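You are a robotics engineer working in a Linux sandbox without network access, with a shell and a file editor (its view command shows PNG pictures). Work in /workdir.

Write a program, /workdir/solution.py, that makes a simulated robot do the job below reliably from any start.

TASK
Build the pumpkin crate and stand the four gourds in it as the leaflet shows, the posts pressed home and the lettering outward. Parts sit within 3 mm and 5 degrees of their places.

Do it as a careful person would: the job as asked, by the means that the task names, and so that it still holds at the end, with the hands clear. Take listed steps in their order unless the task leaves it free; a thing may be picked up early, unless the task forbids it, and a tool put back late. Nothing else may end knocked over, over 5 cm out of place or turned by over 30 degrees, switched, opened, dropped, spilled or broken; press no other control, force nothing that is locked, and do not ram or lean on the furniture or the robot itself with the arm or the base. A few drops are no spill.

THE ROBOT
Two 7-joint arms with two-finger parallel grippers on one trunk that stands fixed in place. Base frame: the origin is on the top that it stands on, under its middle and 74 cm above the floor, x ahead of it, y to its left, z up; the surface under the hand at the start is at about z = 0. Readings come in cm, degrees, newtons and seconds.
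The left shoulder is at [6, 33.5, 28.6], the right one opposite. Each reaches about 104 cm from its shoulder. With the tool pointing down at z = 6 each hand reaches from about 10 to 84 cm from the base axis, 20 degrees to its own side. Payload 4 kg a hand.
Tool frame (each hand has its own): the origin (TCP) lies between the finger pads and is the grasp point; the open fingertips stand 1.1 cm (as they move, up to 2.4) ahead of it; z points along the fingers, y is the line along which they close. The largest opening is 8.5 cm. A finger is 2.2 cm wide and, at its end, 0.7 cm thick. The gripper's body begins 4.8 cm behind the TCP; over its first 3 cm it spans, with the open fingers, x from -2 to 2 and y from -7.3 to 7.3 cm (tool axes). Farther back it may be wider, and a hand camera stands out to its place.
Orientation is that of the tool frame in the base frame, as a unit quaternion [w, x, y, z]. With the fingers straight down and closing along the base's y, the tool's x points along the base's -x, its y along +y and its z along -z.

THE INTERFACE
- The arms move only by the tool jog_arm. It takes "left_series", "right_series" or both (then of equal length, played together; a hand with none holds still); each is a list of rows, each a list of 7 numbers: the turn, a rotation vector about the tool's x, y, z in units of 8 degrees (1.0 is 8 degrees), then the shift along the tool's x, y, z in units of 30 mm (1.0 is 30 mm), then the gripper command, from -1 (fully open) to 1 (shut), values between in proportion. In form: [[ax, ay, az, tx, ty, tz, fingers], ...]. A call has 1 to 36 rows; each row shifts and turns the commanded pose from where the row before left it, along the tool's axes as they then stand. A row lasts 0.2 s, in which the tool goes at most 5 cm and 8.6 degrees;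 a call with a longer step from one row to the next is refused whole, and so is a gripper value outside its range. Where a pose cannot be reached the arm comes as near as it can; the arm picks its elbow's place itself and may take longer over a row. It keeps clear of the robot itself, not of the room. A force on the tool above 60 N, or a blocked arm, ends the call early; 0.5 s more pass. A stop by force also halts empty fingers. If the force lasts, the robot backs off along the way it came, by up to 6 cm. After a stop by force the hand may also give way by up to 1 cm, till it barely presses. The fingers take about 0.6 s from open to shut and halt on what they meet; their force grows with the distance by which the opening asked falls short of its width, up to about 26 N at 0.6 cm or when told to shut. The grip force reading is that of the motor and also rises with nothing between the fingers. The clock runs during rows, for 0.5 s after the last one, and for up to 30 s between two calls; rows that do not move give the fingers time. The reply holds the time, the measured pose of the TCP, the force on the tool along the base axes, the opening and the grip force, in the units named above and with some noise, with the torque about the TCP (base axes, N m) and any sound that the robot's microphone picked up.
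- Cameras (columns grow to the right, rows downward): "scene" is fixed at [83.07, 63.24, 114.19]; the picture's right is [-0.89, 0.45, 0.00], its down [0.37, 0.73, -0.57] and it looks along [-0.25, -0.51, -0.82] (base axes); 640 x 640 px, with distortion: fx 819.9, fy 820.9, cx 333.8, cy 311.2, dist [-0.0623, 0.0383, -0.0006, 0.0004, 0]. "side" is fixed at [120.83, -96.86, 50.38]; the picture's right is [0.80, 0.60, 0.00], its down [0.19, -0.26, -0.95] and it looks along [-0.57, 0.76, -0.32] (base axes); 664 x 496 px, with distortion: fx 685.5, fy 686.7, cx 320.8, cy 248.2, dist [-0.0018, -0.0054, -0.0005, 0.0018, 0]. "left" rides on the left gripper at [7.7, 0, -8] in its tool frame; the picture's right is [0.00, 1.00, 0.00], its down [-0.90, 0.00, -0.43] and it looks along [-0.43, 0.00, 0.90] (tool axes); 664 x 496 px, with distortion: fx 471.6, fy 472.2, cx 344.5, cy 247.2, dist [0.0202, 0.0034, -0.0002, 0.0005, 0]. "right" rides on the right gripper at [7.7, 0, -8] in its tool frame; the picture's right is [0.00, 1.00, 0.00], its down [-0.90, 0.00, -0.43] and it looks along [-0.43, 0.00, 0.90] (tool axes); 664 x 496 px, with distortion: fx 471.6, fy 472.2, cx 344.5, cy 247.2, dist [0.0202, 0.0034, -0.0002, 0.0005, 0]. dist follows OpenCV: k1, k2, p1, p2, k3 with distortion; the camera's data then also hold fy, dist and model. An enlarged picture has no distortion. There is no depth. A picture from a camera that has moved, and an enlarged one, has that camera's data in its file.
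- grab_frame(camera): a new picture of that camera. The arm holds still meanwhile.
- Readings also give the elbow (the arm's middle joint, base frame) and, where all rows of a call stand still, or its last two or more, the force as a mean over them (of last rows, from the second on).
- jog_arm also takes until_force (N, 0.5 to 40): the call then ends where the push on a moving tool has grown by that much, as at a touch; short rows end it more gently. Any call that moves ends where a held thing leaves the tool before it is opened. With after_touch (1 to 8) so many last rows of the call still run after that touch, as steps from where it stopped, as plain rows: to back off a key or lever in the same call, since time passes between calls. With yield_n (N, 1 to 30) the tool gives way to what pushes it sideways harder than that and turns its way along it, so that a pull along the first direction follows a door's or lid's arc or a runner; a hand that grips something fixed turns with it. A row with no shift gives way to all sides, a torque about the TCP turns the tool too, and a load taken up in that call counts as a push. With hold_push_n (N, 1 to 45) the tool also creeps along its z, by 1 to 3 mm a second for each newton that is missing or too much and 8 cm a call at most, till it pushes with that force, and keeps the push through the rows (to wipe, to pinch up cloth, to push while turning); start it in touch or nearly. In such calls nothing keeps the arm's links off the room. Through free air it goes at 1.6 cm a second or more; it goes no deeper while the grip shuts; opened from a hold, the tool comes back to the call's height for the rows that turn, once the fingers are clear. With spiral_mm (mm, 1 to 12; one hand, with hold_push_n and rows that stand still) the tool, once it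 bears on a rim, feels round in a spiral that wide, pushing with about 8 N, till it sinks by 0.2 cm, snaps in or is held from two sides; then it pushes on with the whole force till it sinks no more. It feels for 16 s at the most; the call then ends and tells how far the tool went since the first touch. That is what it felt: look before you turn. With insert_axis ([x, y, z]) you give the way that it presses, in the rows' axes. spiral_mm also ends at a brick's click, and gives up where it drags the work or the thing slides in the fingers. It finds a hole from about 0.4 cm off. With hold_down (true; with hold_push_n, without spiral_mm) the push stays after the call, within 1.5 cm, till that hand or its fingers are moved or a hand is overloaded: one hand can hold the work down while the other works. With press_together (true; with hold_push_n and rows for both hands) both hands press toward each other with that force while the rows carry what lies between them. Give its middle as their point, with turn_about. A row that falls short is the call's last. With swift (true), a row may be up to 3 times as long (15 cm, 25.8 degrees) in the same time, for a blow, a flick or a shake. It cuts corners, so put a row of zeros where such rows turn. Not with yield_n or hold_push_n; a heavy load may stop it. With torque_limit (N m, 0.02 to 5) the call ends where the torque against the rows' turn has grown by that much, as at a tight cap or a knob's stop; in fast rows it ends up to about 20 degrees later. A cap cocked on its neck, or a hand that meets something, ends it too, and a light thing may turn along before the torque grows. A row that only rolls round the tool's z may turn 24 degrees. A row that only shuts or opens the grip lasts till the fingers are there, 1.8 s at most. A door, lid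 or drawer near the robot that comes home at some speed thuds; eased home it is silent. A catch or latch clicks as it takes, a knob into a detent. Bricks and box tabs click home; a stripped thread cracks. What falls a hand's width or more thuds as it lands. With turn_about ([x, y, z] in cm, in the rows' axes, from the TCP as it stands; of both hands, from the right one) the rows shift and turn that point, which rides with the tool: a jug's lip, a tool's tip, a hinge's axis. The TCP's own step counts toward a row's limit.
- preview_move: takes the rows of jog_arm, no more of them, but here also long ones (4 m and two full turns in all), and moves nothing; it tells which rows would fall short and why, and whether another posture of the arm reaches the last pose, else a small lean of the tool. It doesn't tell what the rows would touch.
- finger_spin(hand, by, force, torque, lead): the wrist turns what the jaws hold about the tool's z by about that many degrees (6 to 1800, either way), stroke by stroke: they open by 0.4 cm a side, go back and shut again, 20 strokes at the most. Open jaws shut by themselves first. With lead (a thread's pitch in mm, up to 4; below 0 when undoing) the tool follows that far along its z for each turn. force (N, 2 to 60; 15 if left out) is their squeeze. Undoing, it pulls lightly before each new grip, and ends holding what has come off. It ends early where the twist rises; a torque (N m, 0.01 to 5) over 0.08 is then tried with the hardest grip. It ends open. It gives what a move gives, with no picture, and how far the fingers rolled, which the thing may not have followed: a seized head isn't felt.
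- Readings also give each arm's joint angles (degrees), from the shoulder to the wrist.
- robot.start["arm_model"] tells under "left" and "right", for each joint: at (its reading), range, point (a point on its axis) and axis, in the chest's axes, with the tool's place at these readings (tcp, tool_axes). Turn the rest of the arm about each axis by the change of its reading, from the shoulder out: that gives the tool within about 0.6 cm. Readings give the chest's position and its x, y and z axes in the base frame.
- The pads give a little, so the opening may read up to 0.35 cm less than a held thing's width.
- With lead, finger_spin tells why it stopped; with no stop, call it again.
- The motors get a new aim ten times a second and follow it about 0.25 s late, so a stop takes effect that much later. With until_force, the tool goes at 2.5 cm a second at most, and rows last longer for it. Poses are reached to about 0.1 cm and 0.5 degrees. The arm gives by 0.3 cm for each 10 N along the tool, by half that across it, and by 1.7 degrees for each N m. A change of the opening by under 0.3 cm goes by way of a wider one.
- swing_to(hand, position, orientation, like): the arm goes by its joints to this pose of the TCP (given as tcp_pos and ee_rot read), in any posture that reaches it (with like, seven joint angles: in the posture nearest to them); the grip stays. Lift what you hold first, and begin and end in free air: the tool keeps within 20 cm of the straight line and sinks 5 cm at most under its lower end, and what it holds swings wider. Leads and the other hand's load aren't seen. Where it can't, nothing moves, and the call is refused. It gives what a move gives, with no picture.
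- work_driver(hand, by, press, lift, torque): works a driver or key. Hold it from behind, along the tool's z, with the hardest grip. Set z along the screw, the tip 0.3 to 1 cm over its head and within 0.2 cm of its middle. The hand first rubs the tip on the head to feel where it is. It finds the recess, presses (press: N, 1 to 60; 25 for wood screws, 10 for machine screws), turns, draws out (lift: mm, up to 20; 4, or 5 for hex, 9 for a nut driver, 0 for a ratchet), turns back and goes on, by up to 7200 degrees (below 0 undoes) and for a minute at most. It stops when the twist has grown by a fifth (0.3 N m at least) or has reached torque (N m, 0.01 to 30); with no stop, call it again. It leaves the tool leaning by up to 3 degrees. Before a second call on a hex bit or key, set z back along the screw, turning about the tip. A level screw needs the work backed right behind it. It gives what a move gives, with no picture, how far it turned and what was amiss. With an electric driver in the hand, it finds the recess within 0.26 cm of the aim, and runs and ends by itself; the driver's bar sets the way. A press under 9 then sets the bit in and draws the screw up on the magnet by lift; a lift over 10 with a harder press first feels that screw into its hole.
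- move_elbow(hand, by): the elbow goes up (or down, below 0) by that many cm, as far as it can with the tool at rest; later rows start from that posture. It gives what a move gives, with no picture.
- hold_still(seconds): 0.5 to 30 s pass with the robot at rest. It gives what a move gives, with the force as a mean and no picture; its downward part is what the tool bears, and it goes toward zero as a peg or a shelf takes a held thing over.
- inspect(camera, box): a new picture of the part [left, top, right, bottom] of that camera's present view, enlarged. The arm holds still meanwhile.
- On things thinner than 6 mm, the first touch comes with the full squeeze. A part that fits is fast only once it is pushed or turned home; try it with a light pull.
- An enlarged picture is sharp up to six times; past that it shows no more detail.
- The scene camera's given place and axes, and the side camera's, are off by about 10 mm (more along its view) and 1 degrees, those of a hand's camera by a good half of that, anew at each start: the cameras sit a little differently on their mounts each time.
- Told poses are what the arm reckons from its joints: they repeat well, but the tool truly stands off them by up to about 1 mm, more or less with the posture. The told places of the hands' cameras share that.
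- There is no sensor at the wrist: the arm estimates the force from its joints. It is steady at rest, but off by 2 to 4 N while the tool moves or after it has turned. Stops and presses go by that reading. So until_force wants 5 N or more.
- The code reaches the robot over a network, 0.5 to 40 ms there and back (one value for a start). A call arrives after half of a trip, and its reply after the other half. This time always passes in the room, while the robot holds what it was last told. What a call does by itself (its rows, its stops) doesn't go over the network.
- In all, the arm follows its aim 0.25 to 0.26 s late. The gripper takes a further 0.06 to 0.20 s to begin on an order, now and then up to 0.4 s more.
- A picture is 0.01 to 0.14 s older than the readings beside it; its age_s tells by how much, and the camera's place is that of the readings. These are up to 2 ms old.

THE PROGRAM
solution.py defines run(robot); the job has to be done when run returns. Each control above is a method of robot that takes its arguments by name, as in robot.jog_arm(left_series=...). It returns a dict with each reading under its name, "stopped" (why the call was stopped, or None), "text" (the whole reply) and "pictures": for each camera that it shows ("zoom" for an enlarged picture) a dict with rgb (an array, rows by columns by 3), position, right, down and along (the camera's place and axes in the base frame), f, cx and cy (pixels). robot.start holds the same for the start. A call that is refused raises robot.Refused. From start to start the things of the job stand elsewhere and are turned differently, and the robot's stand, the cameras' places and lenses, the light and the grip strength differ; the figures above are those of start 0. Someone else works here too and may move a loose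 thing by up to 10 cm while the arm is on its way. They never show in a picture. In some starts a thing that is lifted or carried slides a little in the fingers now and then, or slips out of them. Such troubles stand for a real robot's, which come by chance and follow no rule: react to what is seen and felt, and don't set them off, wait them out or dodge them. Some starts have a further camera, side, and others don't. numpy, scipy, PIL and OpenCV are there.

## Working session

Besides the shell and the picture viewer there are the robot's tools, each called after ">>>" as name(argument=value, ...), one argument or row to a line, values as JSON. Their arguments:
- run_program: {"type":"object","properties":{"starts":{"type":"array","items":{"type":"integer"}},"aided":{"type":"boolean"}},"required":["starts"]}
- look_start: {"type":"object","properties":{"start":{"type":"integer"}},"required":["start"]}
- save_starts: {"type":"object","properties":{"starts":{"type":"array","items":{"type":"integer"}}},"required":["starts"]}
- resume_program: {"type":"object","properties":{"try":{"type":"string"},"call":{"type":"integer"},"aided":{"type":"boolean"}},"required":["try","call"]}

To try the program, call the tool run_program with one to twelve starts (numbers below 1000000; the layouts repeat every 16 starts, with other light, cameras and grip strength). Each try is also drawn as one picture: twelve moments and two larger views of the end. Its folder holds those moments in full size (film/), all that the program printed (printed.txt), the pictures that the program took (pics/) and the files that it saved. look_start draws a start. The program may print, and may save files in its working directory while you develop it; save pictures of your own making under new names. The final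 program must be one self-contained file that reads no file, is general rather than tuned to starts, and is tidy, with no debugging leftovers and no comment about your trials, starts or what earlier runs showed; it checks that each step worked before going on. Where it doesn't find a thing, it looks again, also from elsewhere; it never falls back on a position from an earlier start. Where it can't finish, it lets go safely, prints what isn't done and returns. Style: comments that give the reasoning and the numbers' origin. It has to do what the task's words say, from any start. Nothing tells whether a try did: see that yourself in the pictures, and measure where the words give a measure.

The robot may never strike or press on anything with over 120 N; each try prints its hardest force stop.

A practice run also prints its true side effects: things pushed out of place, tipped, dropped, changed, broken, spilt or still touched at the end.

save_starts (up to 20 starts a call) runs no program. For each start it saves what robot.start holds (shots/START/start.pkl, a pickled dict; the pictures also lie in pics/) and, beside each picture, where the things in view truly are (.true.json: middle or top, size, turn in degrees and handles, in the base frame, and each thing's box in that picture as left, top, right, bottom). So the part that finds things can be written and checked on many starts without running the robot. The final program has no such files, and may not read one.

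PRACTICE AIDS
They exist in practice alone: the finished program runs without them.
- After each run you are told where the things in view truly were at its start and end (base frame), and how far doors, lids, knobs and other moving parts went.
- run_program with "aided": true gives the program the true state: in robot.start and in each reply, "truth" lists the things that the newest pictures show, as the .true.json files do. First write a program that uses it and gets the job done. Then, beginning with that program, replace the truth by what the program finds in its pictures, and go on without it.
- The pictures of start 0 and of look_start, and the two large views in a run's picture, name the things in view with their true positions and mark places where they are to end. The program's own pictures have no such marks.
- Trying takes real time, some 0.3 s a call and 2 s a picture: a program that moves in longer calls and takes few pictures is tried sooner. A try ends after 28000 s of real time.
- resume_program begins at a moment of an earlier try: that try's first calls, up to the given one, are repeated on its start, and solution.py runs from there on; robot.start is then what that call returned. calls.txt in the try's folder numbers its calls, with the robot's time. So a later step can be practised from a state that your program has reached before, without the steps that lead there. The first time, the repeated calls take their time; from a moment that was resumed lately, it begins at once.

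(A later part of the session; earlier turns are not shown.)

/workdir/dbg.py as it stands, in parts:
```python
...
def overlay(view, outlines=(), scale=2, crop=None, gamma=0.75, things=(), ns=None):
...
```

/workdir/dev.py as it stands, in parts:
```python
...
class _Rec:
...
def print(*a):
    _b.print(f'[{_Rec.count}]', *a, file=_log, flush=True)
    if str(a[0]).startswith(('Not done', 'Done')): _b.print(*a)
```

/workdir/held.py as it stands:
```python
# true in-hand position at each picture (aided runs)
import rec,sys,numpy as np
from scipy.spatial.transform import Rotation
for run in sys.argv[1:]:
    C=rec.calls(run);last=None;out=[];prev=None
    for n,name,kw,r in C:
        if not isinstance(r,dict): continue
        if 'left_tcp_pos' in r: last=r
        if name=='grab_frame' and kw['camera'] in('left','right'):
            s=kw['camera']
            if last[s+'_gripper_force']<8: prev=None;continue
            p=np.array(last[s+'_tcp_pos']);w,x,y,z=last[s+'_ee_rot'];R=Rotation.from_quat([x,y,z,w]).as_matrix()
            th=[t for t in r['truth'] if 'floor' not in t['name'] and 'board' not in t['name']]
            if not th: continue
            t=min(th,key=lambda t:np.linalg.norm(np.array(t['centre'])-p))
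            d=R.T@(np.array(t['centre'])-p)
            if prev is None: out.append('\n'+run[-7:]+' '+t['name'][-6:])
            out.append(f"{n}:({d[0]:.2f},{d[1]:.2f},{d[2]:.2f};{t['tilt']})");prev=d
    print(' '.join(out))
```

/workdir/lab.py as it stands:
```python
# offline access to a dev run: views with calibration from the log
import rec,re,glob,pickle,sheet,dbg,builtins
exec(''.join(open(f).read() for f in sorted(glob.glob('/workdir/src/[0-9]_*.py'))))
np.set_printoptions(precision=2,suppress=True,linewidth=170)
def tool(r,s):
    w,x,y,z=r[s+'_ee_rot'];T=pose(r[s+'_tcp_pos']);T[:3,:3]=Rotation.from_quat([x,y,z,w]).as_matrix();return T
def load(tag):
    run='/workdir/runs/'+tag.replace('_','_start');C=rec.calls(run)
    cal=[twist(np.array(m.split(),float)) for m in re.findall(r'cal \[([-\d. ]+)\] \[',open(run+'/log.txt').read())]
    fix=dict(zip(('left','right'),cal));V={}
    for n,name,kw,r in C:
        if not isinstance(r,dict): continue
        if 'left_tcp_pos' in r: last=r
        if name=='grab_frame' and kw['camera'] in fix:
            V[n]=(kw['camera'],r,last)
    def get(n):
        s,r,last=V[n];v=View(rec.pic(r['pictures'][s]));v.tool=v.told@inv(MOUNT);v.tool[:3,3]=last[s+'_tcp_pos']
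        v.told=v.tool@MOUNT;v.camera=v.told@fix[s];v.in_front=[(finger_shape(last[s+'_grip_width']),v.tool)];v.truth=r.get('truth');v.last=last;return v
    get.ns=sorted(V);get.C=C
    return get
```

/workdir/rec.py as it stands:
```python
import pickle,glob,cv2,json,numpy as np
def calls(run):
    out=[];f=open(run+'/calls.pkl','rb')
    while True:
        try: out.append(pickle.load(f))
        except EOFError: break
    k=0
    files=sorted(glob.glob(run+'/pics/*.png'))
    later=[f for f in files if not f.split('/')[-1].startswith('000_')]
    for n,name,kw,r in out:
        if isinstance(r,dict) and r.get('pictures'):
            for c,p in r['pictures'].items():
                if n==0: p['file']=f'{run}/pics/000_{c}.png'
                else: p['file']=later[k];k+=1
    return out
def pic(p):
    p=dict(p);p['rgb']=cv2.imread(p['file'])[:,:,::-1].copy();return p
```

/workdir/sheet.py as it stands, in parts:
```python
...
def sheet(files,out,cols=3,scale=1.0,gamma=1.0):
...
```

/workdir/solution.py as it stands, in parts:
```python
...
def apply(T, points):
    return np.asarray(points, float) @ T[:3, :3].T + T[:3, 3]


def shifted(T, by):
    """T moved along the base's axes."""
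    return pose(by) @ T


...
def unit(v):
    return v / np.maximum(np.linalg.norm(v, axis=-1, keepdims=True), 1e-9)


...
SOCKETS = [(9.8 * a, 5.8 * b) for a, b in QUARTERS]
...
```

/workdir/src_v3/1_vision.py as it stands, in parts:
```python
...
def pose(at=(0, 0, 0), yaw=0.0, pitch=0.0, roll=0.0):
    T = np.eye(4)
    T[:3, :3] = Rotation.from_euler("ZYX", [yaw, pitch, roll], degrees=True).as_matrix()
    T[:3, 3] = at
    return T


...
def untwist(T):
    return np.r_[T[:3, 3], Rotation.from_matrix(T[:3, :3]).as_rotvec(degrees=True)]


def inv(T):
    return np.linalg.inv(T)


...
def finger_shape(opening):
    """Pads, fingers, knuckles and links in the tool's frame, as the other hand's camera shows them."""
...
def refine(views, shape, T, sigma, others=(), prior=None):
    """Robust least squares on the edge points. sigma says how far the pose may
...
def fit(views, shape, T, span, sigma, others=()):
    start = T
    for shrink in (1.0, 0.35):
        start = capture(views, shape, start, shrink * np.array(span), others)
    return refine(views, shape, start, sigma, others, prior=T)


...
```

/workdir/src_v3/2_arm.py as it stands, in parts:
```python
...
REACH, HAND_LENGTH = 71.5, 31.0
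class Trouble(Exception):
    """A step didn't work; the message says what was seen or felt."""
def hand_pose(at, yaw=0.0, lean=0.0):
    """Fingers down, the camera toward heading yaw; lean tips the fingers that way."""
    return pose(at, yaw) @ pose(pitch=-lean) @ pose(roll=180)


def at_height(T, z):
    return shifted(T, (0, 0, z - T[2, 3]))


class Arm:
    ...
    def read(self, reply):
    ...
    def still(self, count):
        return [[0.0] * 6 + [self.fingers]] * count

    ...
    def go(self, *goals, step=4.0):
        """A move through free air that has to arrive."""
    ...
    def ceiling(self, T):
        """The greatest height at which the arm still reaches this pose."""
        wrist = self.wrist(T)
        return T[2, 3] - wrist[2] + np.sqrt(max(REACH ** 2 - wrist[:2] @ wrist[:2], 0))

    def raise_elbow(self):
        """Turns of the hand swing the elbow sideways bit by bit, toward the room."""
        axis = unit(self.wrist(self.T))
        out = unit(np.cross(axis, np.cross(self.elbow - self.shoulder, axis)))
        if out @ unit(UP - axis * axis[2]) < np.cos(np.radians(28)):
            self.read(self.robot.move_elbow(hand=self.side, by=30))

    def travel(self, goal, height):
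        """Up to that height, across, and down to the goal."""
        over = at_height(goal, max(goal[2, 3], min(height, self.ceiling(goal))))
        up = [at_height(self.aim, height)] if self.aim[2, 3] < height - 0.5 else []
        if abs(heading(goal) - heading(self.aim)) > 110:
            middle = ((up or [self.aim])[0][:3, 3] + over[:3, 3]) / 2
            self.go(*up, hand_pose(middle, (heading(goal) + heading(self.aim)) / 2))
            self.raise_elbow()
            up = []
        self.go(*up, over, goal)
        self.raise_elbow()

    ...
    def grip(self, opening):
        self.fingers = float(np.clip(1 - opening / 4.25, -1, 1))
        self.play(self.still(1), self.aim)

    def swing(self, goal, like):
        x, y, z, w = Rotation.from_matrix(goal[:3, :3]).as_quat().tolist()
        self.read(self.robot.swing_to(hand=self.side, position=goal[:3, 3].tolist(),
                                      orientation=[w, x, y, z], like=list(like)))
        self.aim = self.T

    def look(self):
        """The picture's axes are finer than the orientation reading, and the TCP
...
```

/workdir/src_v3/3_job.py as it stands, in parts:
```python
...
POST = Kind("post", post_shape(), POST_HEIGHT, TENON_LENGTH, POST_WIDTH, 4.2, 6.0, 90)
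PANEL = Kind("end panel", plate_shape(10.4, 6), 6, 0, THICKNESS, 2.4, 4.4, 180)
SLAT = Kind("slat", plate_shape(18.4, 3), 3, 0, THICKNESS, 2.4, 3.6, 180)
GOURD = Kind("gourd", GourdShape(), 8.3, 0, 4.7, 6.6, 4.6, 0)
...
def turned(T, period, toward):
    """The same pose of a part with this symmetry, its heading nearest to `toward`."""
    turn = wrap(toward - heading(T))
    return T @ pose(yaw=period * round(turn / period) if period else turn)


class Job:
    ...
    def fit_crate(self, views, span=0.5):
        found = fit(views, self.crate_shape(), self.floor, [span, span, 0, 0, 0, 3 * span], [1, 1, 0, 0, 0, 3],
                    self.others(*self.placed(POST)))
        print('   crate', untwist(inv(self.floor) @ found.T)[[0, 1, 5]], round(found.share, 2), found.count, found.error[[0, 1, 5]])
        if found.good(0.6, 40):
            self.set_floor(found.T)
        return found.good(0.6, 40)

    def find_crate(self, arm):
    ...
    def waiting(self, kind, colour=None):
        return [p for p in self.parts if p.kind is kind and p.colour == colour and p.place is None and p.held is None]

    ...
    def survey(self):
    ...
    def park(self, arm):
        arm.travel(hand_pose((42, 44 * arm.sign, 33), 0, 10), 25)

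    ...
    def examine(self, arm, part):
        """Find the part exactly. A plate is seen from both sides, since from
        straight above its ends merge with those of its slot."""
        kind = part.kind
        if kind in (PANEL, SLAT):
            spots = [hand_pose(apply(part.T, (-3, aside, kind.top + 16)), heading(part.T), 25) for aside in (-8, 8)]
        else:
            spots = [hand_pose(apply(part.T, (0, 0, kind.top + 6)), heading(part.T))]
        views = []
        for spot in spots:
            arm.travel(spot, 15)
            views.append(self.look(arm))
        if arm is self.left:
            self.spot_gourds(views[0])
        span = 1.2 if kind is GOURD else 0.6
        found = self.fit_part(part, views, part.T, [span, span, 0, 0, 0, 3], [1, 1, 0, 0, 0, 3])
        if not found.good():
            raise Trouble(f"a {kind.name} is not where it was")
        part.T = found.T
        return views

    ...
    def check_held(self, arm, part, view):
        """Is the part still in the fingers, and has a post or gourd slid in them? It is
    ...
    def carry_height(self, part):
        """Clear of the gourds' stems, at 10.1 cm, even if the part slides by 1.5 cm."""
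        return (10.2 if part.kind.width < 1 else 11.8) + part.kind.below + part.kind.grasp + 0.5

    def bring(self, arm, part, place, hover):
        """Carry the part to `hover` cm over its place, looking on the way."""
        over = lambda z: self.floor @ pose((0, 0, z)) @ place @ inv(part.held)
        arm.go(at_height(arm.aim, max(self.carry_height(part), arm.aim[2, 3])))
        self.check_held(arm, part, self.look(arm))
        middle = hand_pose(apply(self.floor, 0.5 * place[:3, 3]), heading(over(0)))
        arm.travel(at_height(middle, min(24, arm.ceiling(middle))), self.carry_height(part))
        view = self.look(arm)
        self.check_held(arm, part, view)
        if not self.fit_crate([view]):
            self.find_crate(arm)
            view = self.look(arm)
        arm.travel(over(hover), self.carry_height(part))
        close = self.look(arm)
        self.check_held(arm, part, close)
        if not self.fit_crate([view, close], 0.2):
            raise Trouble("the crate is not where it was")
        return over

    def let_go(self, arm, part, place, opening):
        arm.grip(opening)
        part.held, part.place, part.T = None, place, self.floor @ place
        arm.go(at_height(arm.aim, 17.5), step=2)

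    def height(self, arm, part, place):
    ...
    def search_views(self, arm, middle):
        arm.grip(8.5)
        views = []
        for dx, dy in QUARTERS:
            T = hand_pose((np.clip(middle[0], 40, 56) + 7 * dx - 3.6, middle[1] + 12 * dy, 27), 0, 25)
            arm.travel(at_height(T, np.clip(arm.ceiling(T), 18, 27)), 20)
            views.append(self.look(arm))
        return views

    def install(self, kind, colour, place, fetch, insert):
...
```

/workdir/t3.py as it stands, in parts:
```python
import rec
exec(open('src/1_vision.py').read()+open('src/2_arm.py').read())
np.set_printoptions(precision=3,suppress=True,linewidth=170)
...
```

View /workdir/v/t.png

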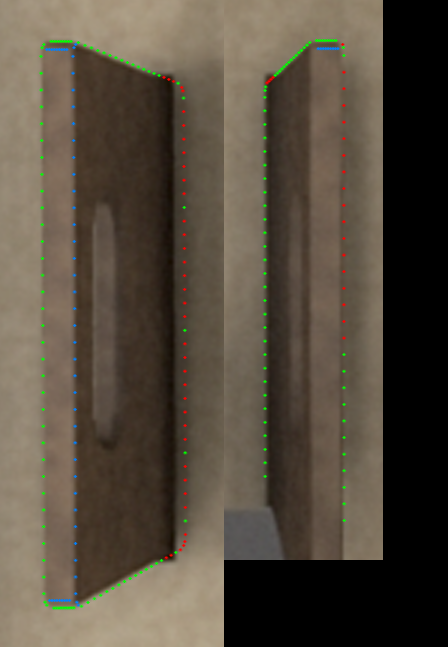

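```bash
cd /workdir; grep -E "^\[(2[23][0-9]|24[0-4])\]" runs/011_start13/log.txt | grep -E "fit|off|hand" | cut -c1-100; python held.py runs/011_start13 | grep "n slat" | cut -c1-100; python - <<'E'
from lab import *
def floor_at(g,n):
    for m,name,kw,r in g.C[:n+1][::-1]:
        for t in (r.get('truth') or []):
            if t['name']=='crate floor': return pose((*t['centre'][:2],1.8),t['yaw'])
ims=[]
for tag,n,kind,z in (('011_10',272,SLAT,2.1+1.5),('011_7',136,PANEL,4.4)):
    g=load(tag);v=g(n);R=tool(v.last,'right');v.in_front.append((finger_shape(.6),R))
    T=R@inv(hand_pose((0,0,z)))
    f0=fit([v],kind.shape,T,[.3,0,.3,0,2,0],[1,.03,1,0,8,.1]);f1=refine([v],kind.shape,T,[1,.03,1,0,8,.1])
    for f in (f0,f1): print(untwist(inv(T)@f.T),f.share,f.count);ims+=[dbg.overlay(o.view,[o],3,60) for o in f.outlines]
sheet.sheet(ims,'v/t.png',2,.8)
E
```

```text
[227]    fit slat [-0.04 -0.11  0.    0.    0.   -0.06] 0.69 100
[231]    fit slat [-0.    0.03  0.    0.    0.   -0.27] 0.85 68
[232]    off [-0.07  0.18 -0.02  0.17  0.32  0.12]
[241]    in hand [ 0.2   0.   -0.    0.   -0.26 -0.01]
[244]    in hand [ 0.16  0.    0.01  0.   -0.31 -0.01]
start13 n slat 199:(-0.11,-0.03,1.96;0) 202:(-0.10,0.06,1.99;0) 204:(-0.10,-0.01,2.06;0) 
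start13 n slat 207:(-0.11,-0.05,2.04;1) 
start13 n slat 213:(-0.13,-0.04,1.98;0) 
start13 n slat 235:(-0.02,-0.08,2.08;0) 238:(-0.06,0.05,2.07;0) 240:(-0.11,0.00,2.03;0) 
start13 n slat 243:(-0.12,0.02,2.10;3) 
start13 n slat 251:(-0.07,-0.07,2.11;1) 
[ 0.03  0.   -0.17 -0.   -0.42 -0.01] 0.7927927927927928 88
[ 0.03  0.   -0.17 -0.   -0.42 -0.01] 0.8018018018018018 89
[-0.17 -0.   -0.08 -0.   -0.77  0.02] 0.7032967032967034 64
[ 0.02 -0.01 -0.08  0.   -0.68 -0.01] 0.8351648351648352 76
```

View /workdir/v/t.png

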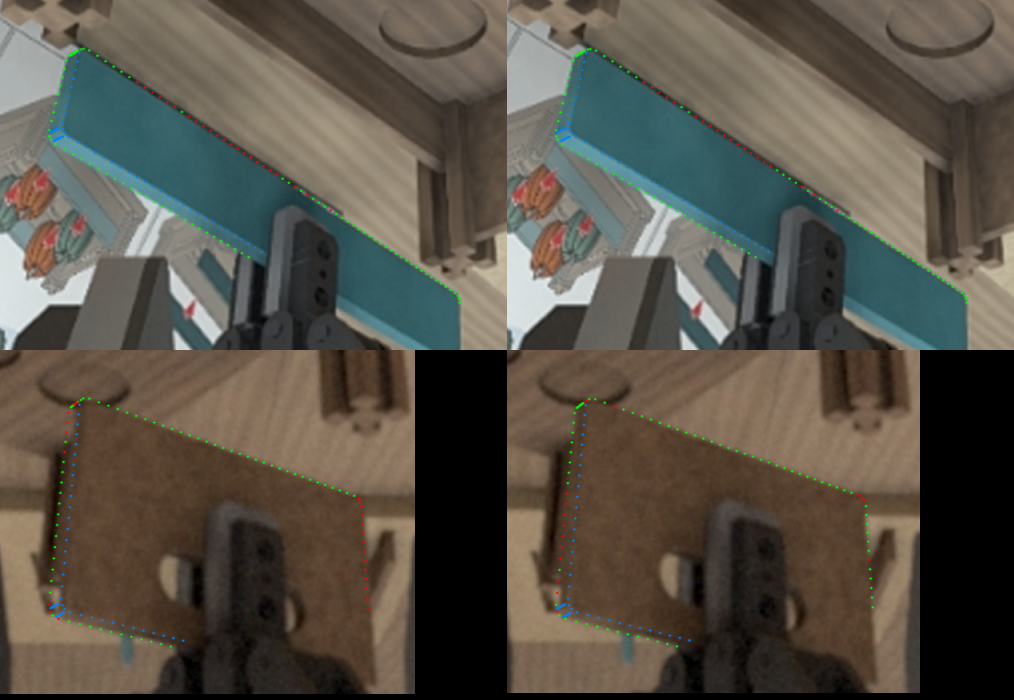

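```bash
cd /workdir; grep -E "^\[(19[0-9]|2[0-5][0-9]|27[0-9])\]" runs/011_start13/log.txt | grep -E "crate|hand|ends|WALL" | cut -c1-100
```

```text
[202]    crate [-0.03  0.07 -0.13] 0.9 282 [0.01 0.01 0.05]
[204]    crate [-0.01  0.01 -0.03] 0.92 480 [0.01 0.01 0.03]
[205]    seen crate [ 0.07 -0.01 -0.02  0.07  0.01  0.3 ] 0.91 683
[205]    in hand [ 0.11 -0.   -0.12  0.   -1.65 -0.01]
[207]    crate [-0.03  0.   -0.03] 0.98 175 [0.01 0.01 0.05]
[208]    seen crate [ 0.1  -0.02 -0.02  0.11  0.    0.33] 0.93 691
[208]    in hand [ 0.06 -0.01  0.05  0.   -0.41 -0.01]
[213]    crate [ 0.11  0.05 -0.21] 0.91 153 [0.01 0.01 0.05]
[214]    seen crate [ 0.07 -0.04 -0.01  0.08  0.01  0.29] 0.91 616
[214]    in hand [ 0.06  0.    0.08 -0.   -0.28  0.  ]
[214]     seen ends [-9.24  0.03 -0.45  9.16  0.1  -0.46]
[220]    seen crate [ 0.13 -0.03 -0.03  0.08  0.02  0.15] 0.9 670
[220] WALL slat None [ 0.  -5.8  0. ]
[238]    crate [ 0.09 -0.05 -0.22] 0.94 272 [0.01 0.01 0.05]
[240]    crate [ 0.01 -0.01  0.03] 0.94 420 [0.01 0.01 0.04]
[241]    seen crate [ 0.03  0.01  0.01  0.05 -0.    0.33] 0.93 629
[241]    in hand [ 0.2   0.   -0.    0.   -0.26 -0.01]
[243]    crate [0.02 0.01 0.04] 0.97 127 [0.01 0.01 0.07]
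[244]    seen crate [0.02 0.   0.   0.09 0.03 0.31] 0.91 565
[244]    in hand [ 0.16  0.    0.01  0.   -0.31 -0.01]
[251]    crate [ 0.08 -0.04  0.23] 0.96 129 [0.01 0.01 0.07]
[252]    seen crate [0.02 0.02 0.   0.07 0.05 0.33] 0.91 480
[252]    in hand [ 0.21 -0.   -0.03  0.   -0.27  0.  ]
[252]     seen ends [-9.14 -0.03 -0.62  9.26 -0.08 -0.46]
[258]    seen crate [ 0.1   0.01 -0.    0.05  0.02  0.43] 0.93 606
[258] WALL slat teal [-0.   5.8  3. ]
```

```bash
cd /workdir
python - <<'E'
p='src/3_job.py';s=open(p).read()
a=s.index('    def bring(');b=s.index('    def let_go(')
s=s[:a]+'''    def bring(self, arm, part, place, hover):
        """Carry the part to `hover` cm over its place."""
        over = lambda z: self.floor @ pose((0, 0, z)) @ place @ inv(part.held)
        height = self.carry_height(part)
        up = at_height(arm.aim, max(height, arm.aim[2, 3]))
        across = part.board.T[:3, 1]
        way = (over(0) - up)[:3, 3] @ across
        way = np.sign(way) * min(abs(way), max(13 - apply(inv(part.board.T), up[:3, 3])[1] * np.sign(way), 0))
        arm.go(up, step=2)
        arm.go(shifted(up, way * across), step=2)
        arm.travel(at_height(over(0), height), height, step=2)
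        view = self.look(arm)
        self.check_held(arm, part, view)
        if not self.fit_crate([view]):
            self.find_crate(arm)
            view = self.look(arm)
        arm.travel(over(hover), self.carry_height(part), step=2)
        close = self.look(arm)
        self.check_held(arm, part, close)
        if not self.fit_crate([view, close], 0.2):
            raise Trouble("the crate is not where it was")
        return over

'''+s[b:]
s=s.replace('''        views = []
        for spot in spots:
            arm.travel(spot, 15)''','''        views = []
        for spot in spots:
            arm.travel(arm.within_reach(spot), 15)''')
s=s.replace('''            arm.travel(at_height(T, np.clip(arm.ceiling(T), 18, 27)), 20)''','''            arm.travel(arm.within_reach(T), 20)''')
open(p,'w').write(s)
p='src/2_arm.py';s=open(p).read()
s=s.replace('''    def raise_elbow(''','''    def within_reach(self, T):
        """T, drawn level toward the shoulder as far as the arm's reach asks."""
        wrist = self.wrist(T)
        excess = np.linalg.norm(wrist[:2]) - np.sqrt(max(REACH ** 2 - wrist[2] ** 2, 0))
        return shifted(T, -max(excess, 0) * unit(wrist * (1, 1, 0)))

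    def raise_elbow(''')
s=s.replace("def travel(self, goal, height):","def travel(self, goal, height, step=4.0):").replace("/ 2))\n            self.raise_elbow()","/ 2), step=step)\n            self.raise_elbow()").replace("self.go(*up, over, goal)","self.go(*up, over, goal, step=step)")
open(p,'w').write(s)
E
cat > drop.py <<'E'


# ---- dev only: drop parts on purpose
import random as _rnd
_drop = dict(rows=None)
_play = Arm.play
def _play_drop(self, rows, goal, **options):
    if _drop['rows'] is not None and self is _drop['arm']:
        for k, row in enumerate(rows):
            if any(row[:6]):
                _drop['rows'] -= 1
            if _drop['rows'] < 0:
                _drop['rows'] = None
                wide = 1 - (self.opening + 1.0) / 4.25
                rows = [list(r) for r in rows[:k + 3]] + [[0.0] * 7] * 2
                rows = rows[:k] + [r[:6] + [wide] for r in rows[k:]]
                _play(self, rows, None)
                _play(self, self.still(1), None)
                self.stopped = 'the held thing left the tool'
                print('   DROPPED')
                return False
    return _play(self, rows, goal, **options)
Arm.play = _play_drop
E
cat > e6.py <<'E'


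def run(robot):
    j = Job(robot); _rnd.seed(int(robot.start['left_tcp_pos'][0] * 100))
    for arm in (j.left, j.right):
        arm.swing(hand_pose((42, 34 * arm.sign, 33), 0, 10), (0, 15, 0, 90, 0, 70, -10))
    j.survey()
    across = lambda at: inv(j.floor) @ turned(j.floor @ pose(at, 90), 180, -35)
    along = lambda at: inv(j.floor) @ turned(j.floor @ pose(at), 180, -35)
    for socket in sorted(SOCKETS)[:2]:
        j.install(POST, None, across((*socket, 0)), j.fetch_post, j.set_post)
    j.watch = lambda place: None
    for kind, colour, place, fetch, n in ((POST, None, across((9.8, 5.8, 0)), j.fetch_post, 24), (GOURD, _rnd.choice(['orange', 'green']), across((4.3, 2.7, -.4)), j.fetch_gourd, 20),
            (PANEL, None, across((9.8, 0, 0)), j.fetch_wall, 28), (SLAT, None, along((0, 5.8, 0)), j.fetch_wall, 26), (SLAT, 'teal', along((0, 5.8, 3)), j.fetch_wall, 32)):
        part = _rnd.choice(j.waiting(kind, colour)) if kind is GOURD else j.waiting(kind, colour)[0]; arm = part.board.arm
        if kind is PANEL: j.park(j.left)
        try:
            fetch(part, place)
        except Trouble as t:
            print('skip', t); part.held = None; arm.grip(kind.opening); continue
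        _drop.update(rows=_rnd.randrange(n), arm=arm); print('   plan', _drop['rows'])
        try:
            j.bring(arm, part, place, 9.5); _drop['rows'] = 0; arm.go(shifted(arm.aim, (0, 0, .2)))
        except Trouble as t:
            print('   TROUBLE', t, arm.T[:3, 3])
        before = arm.T @ part.held; part.held = None; j.parts.remove(part)
        arm.grip(kind.opening)
        views = j.search_views(arm, arm.T[:3, 3])
        _pk.dump(dict(kind=kind.name, colour=colour, before=before, home=part.T, n=_Rec.count, floor=j.floor, boards=[b.T for b in j.boards],
                      parts=[(p.kind.name, p.colour, p.T, p.place) for p in j.parts]), open(f'drop{_Rec.count:03d}.pkl', 'wb'))
E
cat src/[0-9]_*.py drop.py e6.py dev.py > solution.py; python -m py_compile solution.py
```

```text
(no output)
```

>>> run_program(
  starts=[1,2,5,7,8,11,13,14],
  aided=true,
)

```text
start 1: the program ran to its end; ended at 319 s after 196 calls; force stops 0; side effects: none; picture: runs/012_start1/film.png
truly, at the start (base frame, cm): crate floor middle [46.2, -0.5, 0.9], turned 102.0 degrees; plain slat middle [63.6, -26.4, 2.0], turned 91.0 degrees; lettered slat middle [53.6, -26.6, 2.0], turned 91.0 degrees; crate end panel middle [43.6, -26.8, 3.5], turned 91.0 degrees; plain slat middle [58.6, -26.5, 2.0], turned 91.0 degrees; lettered slat middle [48.6, -26.7, 2.0], turned 91.0 degrees; crate end panel middle [38.6, -26.9, 3.5], turned 91.0 degrees; resin gourd middle [48.5, 20.0, 6.0], turned 90.0 degrees; resin gourd middle [48.5, 29.0, 6.0], turned 160.0 degrees; resin gourd middle [40.0, 20.0, 6.0], turned -130.0 degrees; resin gourd middle [40.0, 29.0, 6.0], turned -60.0 degrees; grooved corner post middle [63.0, 20.0, 4.6], turned 90.0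 degrees; grooved corner post middle [63.0, 29.0, 4.6], turned 90.0 degrees; grooved corner post middle [56.5, 20.0, 4.6], turned 90.0 degrees; grooved corner post middle [56.5, 29.0, 4.6], turned 90.0 degrees; slotted slat board middle [51.1, -26.6, 0.8], turned 91.0 degrees
truly, at the end (base frame, cm): crate floor middle [46.3, -0.6, 0.9], turned 102.0 degrees; plain slat middle [60.4, -8.5, 1.1], turned 103.0 degrees; lettered slat middle [53.5, -26.6, 2.0], turned 91.0 degrees; crate end panel middle [44.3, -9.7, 4.8], turned 118.0 degrees; plain slat middle [58.5, -26.5, 2.0], turned 91.0 degrees; lettered slat middle [48.5, -26.7, 2.0], turned 91.0 degrees; crate end panel middle [38.5, -26.9, 3.5], turned 91.0 degrees; resin gourd middle [48.5, 20.0, 6.0], turned 90.0 degrees; resin gourd middle [48.5, 29.0, 6.0], turned 160.0 degrees; resin gourd middle [39.6, 12.3, 2.2], turned 152.0 degrees; resin gourd middle [40.0, 29.0, 6.0], turned -60.0 degrees; grooved corner post middle [63.4, 18.8, 4.9], turned 90.0 degrees; grooved corner post middle [63.0, 29.0, 4.6], turned 90.0 degrees; grooved corner post middle [53.9, -9.0, 4.6], turned 101.0 degrees; grooved corner post middle [42.6, -11.3, 4.6], turned 101.0 degrees; slotted slat board middle [51.0, -26.6, 0.8], turned 91.0 degrees

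start 2: the program ran to its end; ended at 321 s after 200 calls; force stops 0; side effects: none; picture: runs/012_start2/film.png
truly, at the start (base frame, cm): crate floor middle [43.0, -5.2, 0.9], turned 81.0 degrees; plain slat middle [58.1, -31.3, 2.0], turned 90.0 degrees; lettered slat middle [48.1, -31.2, 2.0], turned 90.0 degrees; crate end panel middle [38.1, -31.2, 3.5], turned 90.0 degrees; plain slat middle [53.1, -31.2, 2.0], turned 90.0 degrees; lettered slat middle [43.1, -31.2, 2.0], turned 90.0 degrees; crate end panel middle [33.1, -31.2, 3.5], turned 90.0 degrees; resin gourd middle [44.4, 19.6, 6.0], turned 90.0 degrees; resin gourd middle [44.4, 28.6, 6.0], turned 160.0 degrees; resin gourd middle [35.9, 19.6, 6.0], turned -130.0 degrees; resin gourd middle [35.8, 28.6, 6.0], turned -60.0 degrees; grooved corner post middle [58.9, 19.7, 4.6], turned 90.0 degrees; grooved corner post middle [58.8, 28.7, 4.6], turned 90.0 degrees; grooved corner post middle [52.4, 19.7, 4.6], turned 90.0 degrees; grooved corner post middle [52.3, 28.7, 4.6], turned 90.0 degrees; slotted slat board middle [45.6, -31.2, 0.8], turned 90.0 degrees
truly, at the end (base frame, cm): crate floor middle [42.6, -4.9, 0.9], turned 80.0 degrees; plain slat middle [56.0, -30.1, 2.0], turned 92.0 degrees; lettered slat middle [45.1, -18.7, 8.3], turned 61.0 degrees; crate end panel middle [41.0, -7.1, 4.8], turned 127.0 degrees; plain slat middle [51.1, -30.3, 2.0], turned 92.0 degrees; lettered slat middle [40.9, -30.6, 2.0], turned 92.0 degrees; crate end panel middle [30.6, -30.9, 3.5], turned 92.0 degrees; resin gourd middle [44.4, 19.6, 6.0], turned 91.0 degrees; resin gourd middle [44.4, 28.6, 6.0], turned 161.0 degrees; resin gourd middle [35.9, 19.6, 6.0],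 turned -129.0 degrees; resin gourd middle [36.2, 28.0, 6.0], turned -55.0 degrees; grooved corner post middle [58.9, 19.8, 4.6], turned 84.0 degrees; grooved corner post middle [58.8, 28.8, 4.6], turned 91.0 degrees; grooved corner post middle [46.5, -15.6, 4.6], turned 81.0 degrees; grooved corner post middle [35.1, -13.5, 4.6], turned 80.0 degrees; slotted slat board middle [43.5, -30.5, 0.8], turned 92.0 degrees

start 5: the program ran to its end; ended at 330 s after 203 calls; force stops 0; side effects: none; picture: runs/012_start5/film.png
truly, at the start (base frame, cm): crate floor middle [44.8, -0.6, 0.9], turned 91.0 degrees; plain slat middle [63.5, -28.3, 2.0], turned 94.0 degrees; lettered slat middle [53.6, -29.1, 2.0], turned 94.0 degrees; crate end panel middle [43.6, -29.8, 3.5], turned 94.0 degrees; plain slat middle [58.5, -28.7, 2.0], turned 94.0 degrees; lettered slat middle [48.6, -29.4, 2.0], turned 94.0 degrees; crate end panel middle [38.6, -30.2, 3.5], turned 94.0 degrees; resin gourd middle [50.2, 20.0, 6.0], turned 93.0 degrees; resin gourd middle [49.7, 29.1, 6.0], turned 163.0 degrees; resin gourd middle [41.7, 19.7, 6.0], turned -127.0 degrees; resin gourd middle [41.2, 28.6, 6.0], turned -57.0 degrees; grooved corner post middle [64.6, 20.9, 4.6], turned 93.0 degrees; grooved corner post middle [64.1, 29.9, 4.6], turned 93.0 degrees; grooved corner post middle [58.1, 20.5, 4.6], turned 93.0 degrees; grooved corner post middle [57.6, 29.5, 4.6], turned 93.0 degrees; crate leaflet middle [18.7, -0.4, 13.3], turned 97.0 degrees
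truly, at the end (base frame, cm): crate floor middle [44.7, -0.6, 0.9], turned 91.0 degrees; plain slat middle [63.6, -28.3, 2.0], turned 94.0 degrees; lettered slat middle [41.0, -3.1, 3.3], turned -61.0 degrees; crate end panel middle [42.7, -21.3, 4.5], turned 90.0 degrees; plain slat middle [58.6, -28.7, 2.0], turned 94.0 degrees; lettered slat middle [48.6, -29.4, 2.0], turned 94.0 degrees; crate end panel middle [38.6, -30.2, 3.5], turned 94.0 degrees; resin gourd middle [50.2, 20.0, 6.0], turned 93.0 degrees; resin gourd middle [49.7, 29.1, 6.0], turned 163.0 degrees; resin gourd middle [41.7, 20.6, 6.0], turned -129.0 degrees; resin gourd middle [41.2, 28.6, 6.0], turned -57.0 degrees; grooved corner post middle [60.7, 11.4, 1.1], turned 92.0 degrees; grooved corner post middle [64.1, 29.9, 4.6], turned 93.0 degrees; grooved corner post middle [50.6, -10.4, 4.6], turned 90.0 degrees; grooved corner post middle [39.0, -10.5, 4.6], turned 91.0 degrees; slotted slat board middle [51.1, -29.3, 0.8], turned 94.0 degrees

start 7: the program ran to its end; ended at 331 s after 204 calls; force stops 0; side effects: none; picture: runs/012_start7/film.png
truly, at the start (base frame, cm): crate floor middle [47.3, -1.7, 0.9], turned 57.0 degrees; plain slat middle [64.0, -30.9, 2.0], turned 92.0 degrees; lettered slat middle [54.0, -31.3, 2.0], turned 92.0 degrees; crate end panel middle [44.0, -31.6, 3.5], turned 92.0 degrees; plain slat middle [59.0, -31.1, 2.0], turned 92.0 degrees; lettered slat middle [49.0, -31.4, 2.0], turned 92.0 degrees; crate end panel middle [39.0, -31.7, 3.5], turned 92.0 degrees; resin gourd middle [48.7, 20.0, 6.0], turned 84.0 degrees; resin gourd middle [49.7, 29.0, 6.0], turned 154.0 degrees; resin gourd middle [40.3, 21.0, 6.0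], turned -136.0 degrees; resin gourd middle [41.2, 29.9, 6.0], turned -66.0 degrees; grooved corner post middle [63.2, 18.6, 4.6], turned 84.0 degrees; grooved corner post middle [64.1, 27.6, 4.6], turned 84.0 degrees; grooved corner post middle [56.7, 19.3, 4.6], turned 84.0 degrees; grooved corner post middle [57.6, 28.2, 4.6], turned 84.0 degrees; crate post board middle [51.7, 24.3, 0.9], turned 84.0 degrees
truly, at the end (base frame, cm): crate floor middle [47.2, -1.7, 0.9], turned 57.0 degrees; plain slat middle [62.8, -16.6, 2.6], turned 88.0 degrees; lettered slat middle [54.0, -23.4, 1.8], turned 79.0 degrees; crate end panel middle [39.8, -17.6, 1.1], turned 176.0 degrees; plain slat middle [58.9, -31.1, 2.0], turned 92.0 degrees; lettered slat middle [48.9, -31.4, 2.0], turned 92.0 degrees; crate end panel middle [38.9, -31.7, 3.5], turned 92.0 degrees; resin gourd middle [48.7, 20.1, 6.0], turned 84.0 degrees; resin gourd middle [54.5, 11.6, 2.4], turned 94.0 degrees; resin gourd middle [40.3, 21.0, 6.0], turned -136.0 degrees; resin gourd middle [41.2, 29.9, 6.0], turned -66.0 degrees; grooved corner post middle [63.0, 16.4, 5.8], turned 84.0 degrees; grooved corner post middle [64.1, 27.6, 4.6], turned 84.0 degrees; grooved corner post middle [46.7, -13.1, 4.6], turned 57.0 degrees; grooved corner post middle [37.0, -6.7, 4.6], turned 57.0 degrees; slotted slat board middle [51.4, -31.3, 0.8], turned 92.0 degrees

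start 8: the program ran to its end; ended at 336 s after 205 calls; force stops 0; side effects: none; picture: runs/012_start8/film.png
truly, at the start (base frame, cm): crate floor middle [47.9, -10.1, 0.9], turned 96.0 degrees; plain slat middle [64.3, -34.6, 2.0], turned 96.0 degrees; lettered slat middle [54.3, -35.7, 2.0], turned 96.0 degrees; crate end panel middle [44.4, -36.7, 3.5], turned 96.0 degrees; plain slat middle [59.3, -35.1, 2.0], turned 96.0 degrees; lettered slat middle [49.3, -36.2, 2.0], turned 96.0 degrees; crate end panel middle [39.4, -37.2, 3.5], turned 96.0 degrees; resin gourd middle [50.3, 15.3, 6.0], turned 85.0 degrees; resin gourd middle [51.1, 24.3, 6.0], turned 155.0 degrees; resin gourd middle [41.9, 16.1, 6.0], turned -135.0 degrees; resin gourd middle [42.6, 25.0, 6.0], turned -65.0 degrees; grooved corner post middle [64.8, 14.2, 4.6], turned 85.0 degrees; grooved corner post middle [65.5, 23.1, 4.6], turned 85.0 degrees; grooved corner post middle [58.3, 14.7, 4.6], turned 85.0 degrees; grooved corner post middle [59.1, 23.7, 4.6], turned 85.0 degrees; slotted slat board middle [51.8, -35.9, 0.8], turned 96.0 degrees
truly, at the end (base frame, cm): crate floor middle [47.9, -10.2, 0.9], turned 96.0 degrees; plain slat middle [62.6, -31.9, 1.8], turned 101.0 degrees; lettered slat middle [53.4, -26.5, 3.0], turned 96.0 degrees; crate end panel middle [45.8, -9.4, 4.8], turned 151.0 degrees; plain slat middle [59.3, -35.2, 2.0], turned 96.0 degrees; lettered slat middle [49.4, -36.2, 2.0], turned 96.0 degrees; crate end panel middle [39.4, -37.2, 3.5], turned 96.0 degrees; resin gourd middle [50.3, 15.3, 6.0], turned 85.0 degrees; resin gourd middle [49.6, 24.4, 6.0], turned 159.0 degrees; resin gourd middle [41.9, 16.0, 6.0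], turned -135.0 degrees; resin gourd middle [42.6, 25.0, 6.0], turned -65.0 degrees; grooved corner post middle [46.0, 0.1, 5.8], turned 87.0 degrees; grooved corner post middle [65.5, 23.1, 4.6], turned 85.0 degrees; grooved corner post middle [54.7, -19.3, 4.6], turned 96.0 degrees; grooved corner post middle [43.2, -20.6, 4.6], turned 96.0 degrees; slotted slat board middle [51.9, -35.9, 0.8], turned 96.0 degrees

start 11: the program ran to its end; ended at 321 s after 196 calls; force stops 0; side effects: none; picture: runs/012_start11/film.png
truly, at the start (base frame, cm): crate floor middle [45.2, 10.1, 0.9], turned 106.0 degrees; plain slat middle [64.2, -19.5, 2.0], turned 89.0 degrees; lettered slat middle [54.2, -19.3, 2.0], turned 89.0 degrees; crate end panel middle [44.2, -19.1, 3.5], turned 89.0 degrees; plain slat middle [59.2, -19.4, 2.0], turned 89.0 degrees; lettered slat middle [49.2, -19.2, 2.0], turned 89.0 degrees; crate end panel middle [39.2, -18.9, 3.5], turned 89.0 degrees; resin gourd middle [49.7, 30.4, 6.0], turned 92.0 degrees; resin gourd middle [49.3, 39.4, 6.0], turned 162.0 degrees; resin gourd middle [41.2, 30.1, 6.0], turned -128.0 degrees; resin gourd middle [40.8, 39.1, 6.0], turned -58.0 degrees; grooved corner post middle [64.1, 31.0, 4.6], turned 92.0 degrees; grooved corner post middle [63.8, 40.0, 4.6], turned 92.0 degrees; grooved corner post middle [57.6, 30.8, 4.6], turned 92.0 degrees; grooved corner post middle [57.3, 39.7, 4.6], turned 92.0 degrees; crate post board middle [52.0, 35.0, 0.9], turned 92.0 degrees
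truly, at the end (base frame, cm): crate floor middle [45.2, 10.0, 0.9], turned 106.0 degrees; plain slat middle [48.0, 3.2, 2.1], turned 95.0 degrees; lettered slat middle [42.0, 2.3, 2.5], turned 5.0 degrees; crate end panel middle [39.5, 8.2, 2.1], turned 150.0 degrees; plain slat middle [59.1, -19.4, 2.0], turned 89.0 degrees; lettered slat middle [49.1, -19.2, 2.0], turned 89.0 degrees; crate end panel middle [39.1, -19.0, 3.5], turned 89.0 degrees; resin gourd middle [49.7, 30.4, 6.0], turned 92.0 degrees; resin gourd middle [49.3, 39.4, 6.0], turned 162.0 degrees; resin gourd middle [32.4, 20.2, 2.4], turned 33.0 degrees; resin gourd middle [40.8, 39.1, 6.0], turned -58.0 degrees; grooved corner post middle [64.1, 34.8, 2.9], turned 118.0 degrees; grooved corner post middle [63.8, 40.0, 4.6], turned 92.0 degrees; grooved corner post middle [53.5, 2.2, 4.6], turned 106.0 degrees; grooved corner post middle [42.4, -1.0, 4.6], turned 106.0 degrees; slotted slat board middle [51.6, -19.2, 0.8], turned 89.0 degrees

start 13: the program ran to its end; ended at 338 s after 206 calls; force stops 0; side effects: none; picture: runs/012_start13/film.png
truly, at the start (base frame, cm): crate floor middle [48.2, 2.7, 0.9], turned 90.0 degrees; plain slat middle [63.0, -25.3, 2.0], turned 94.0 degrees; lettered slat middle [53.0, -26.0, 2.0], turned 94.0 degrees; crate end panel middle [43.0, -26.8, 3.5], turned 94.0 degrees; plain slat middle [58.0, -25.6, 2.0], turned 94.0 degrees; lettered slat middle [48.0, -26.4, 2.0], turned 94.0 degrees; crate end panel middle [38.1, -27.1, 3.5], turned 94.0 degrees; resin gourd middle [48.5, 25.0, 6.0], turned 90.0 degrees; resin gourd middle [48.5, 34.0, 6.0], turned 160.0 degrees; resin gourd middle [40.0, 25.0, 6.0], turned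 -130.0 degrees; resin gourd middle [40.0, 34.0, 6.0], turned -60.0 degrees; grooved corner post middle [63.0, 25.0, 4.6], turned 90.0 degrees; grooved corner post middle [63.0, 34.0, 4.6], turned 90.0 degrees; grooved corner post middle [56.5, 25.0, 4.6], turned 90.0 degrees; grooved corner post middle [56.5, 34.0, 4.6], turned 90.0 degrees; slotted slat board middle [50.5, -26.2, 0.8], turned 94.0 degrees
truly, at the end (base frame, cm): crate floor middle [48.2, 2.6, 0.9], turned 90.0 degrees; plain slat middle [56.0, -8.2, 2.3], turned 83.0 degrees; lettered slat middle [44.8, -1.1, 3.3], turned -43.0 degrees; crate end panel middle [47.5, 10.8, 4.8], turned 175.0 degrees; plain slat middle [58.0, -25.6, 2.0], turned 94.0 degrees; lettered slat middle [48.0, -26.4, 2.0], turned 94.0 degrees; crate end panel middle [38.1, -27.1, 3.5], turned 94.0 degrees; resin gourd middle [48.5, 25.0, 6.0], turned 90.0 degrees; resin gourd middle [47.2, 34.4, 6.0], turned 166.0 degrees; resin gourd middle [40.0, 25.0, 6.0], turned -130.0 degrees; resin gourd middle [40.0, 34.0, 6.0], turned -60.0 degrees; grooved corner post middle [51.8, 21.0, 2.9], turned 96.0 degrees; grooved corner post middle [63.0, 34.0, 4.6], turned 90.0 degrees; grooved corner post middle [54.1, -7.2, 4.6], turned 91.0 degrees; grooved corner post middle [42.5, -7.2, 4.6], turned 90.0 degrees; slotted slat board middle [50.5, -26.2, 0.8], turned 94.0 degrees

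start 14: the program ran to its end; ended at 101 s after 56 calls; force stops 0; side effects: none; picture: runs/012_start14/film.png
truly, at the start (base frame, cm): crate floor middle [44.4, 0.6, 0.9], turned 78.0 degrees; plain slat middle [63.1, -26.2, 2.0], turned 89.0 degrees; lettered slat middle [53.1, -26.1, 2.0], turned 89.0 degrees; crate end panel middle [43.1, -25.9, 3.5], turned 89.0 degrees; plain slat middle [58.1, -26.2, 2.0], turned 89.0 degrees; lettered slat middle [48.1, -26.0, 2.0], turned 89.0 degrees; crate end panel middle [38.1, -25.8, 3.5], turned 89.0 degrees; resin gourd middle [51.7, 24.8, 6.0], turned 90.0 degrees; resin gourd middle [51.7, 33.9, 6.0], turned 160.0 degrees; resin gourd middle [43.2, 24.9, 6.0], turned -130.0 degrees; resin gourd middle [43.2, 33.9, 6.0], turned -60.0 degrees; grooved corner post middle [66.2, 24.8, 4.6], turned 90.0 degrees; grooved corner post middle [66.2, 33.8, 4.6], turned 90.0 degrees; grooved corner post middle [59.7, 24.8, 4.6], turned 90.0 degrees; grooved corner post middle [59.7, 33.8, 4.6], turned 90.0 degrees; crate post board middle [54.2, 29.4, 0.9], turned 90.0 degrees
truly, at the end (base frame, cm): crate floor middle [44.4, 0.6, 0.9], turned 78.0 degrees; plain slat middle [63.1, -26.2, 2.0], turned 89.0 degrees; lettered slat middle [53.1, -26.1, 2.0], turned 89.0 degrees; crate end panel middle [43.1, -25.9, 3.5], turned 89.0 degrees; plain slat middle [58.1, -26.2, 2.0], turned 89.0 degrees; lettered slat middle [48.1, -26.0, 2.0], turned 89.0 degrees; crate end panel middle [38.1, -25.8, 3.5], turned 89.0 degrees; resin gourd middle [51.7, 24.8, 6.0], turned 90.0 degrees; resin gourd middle [51.7, 33.8, 6.0], turned 160.0 degrees; resin gourd middle [43.2, 24.9, 6.0], turned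 -130.0 degrees; resin gourd middle [43.2, 33.9, 6.0], turned -60.0 degrees; grooved corner post middle [66.2, 24.8, 4.6], turned 90.0 degrees; grooved corner post middle [66.2, 33.8, 4.6], turned 90.0 degrees; grooved corner post middle [58.7, 13.8, 4.0], turned 89.0 degrees; grooved corner post middle [59.7, 33.8, 4.6], turned 90.0 degrees; crate post board middle [54.2, 29.4, 0.9], turned 90.0 degrees
, in set_post
    over = self.bring(arm, part, place, hover)
  File "solution.py", line 1068, in bring
    arm.travel(at_height(over(0), height), height, step=2)
    ~~~~~~~~~~^^^^^^^^^^^^^^^^^^^^^^^^^^^^^^^^^^^^^^^^^^^^
  File "solution.py", line 684, in travel
    self.go(*up, over, goal, step=step)
    ~~~~~~~^^^^^^^^^^^^^^^^^^^^^^^^^^^^
  File "solution.py", line 645, in go
    raise Trouble(f"the {self.side} arm was stopped: {self.stopped}")
<run_path>.Trouble: the left arm was stopped: stopped in row 7 (left hand): the held thing left the tool; the commanded pose is now the measured one
```

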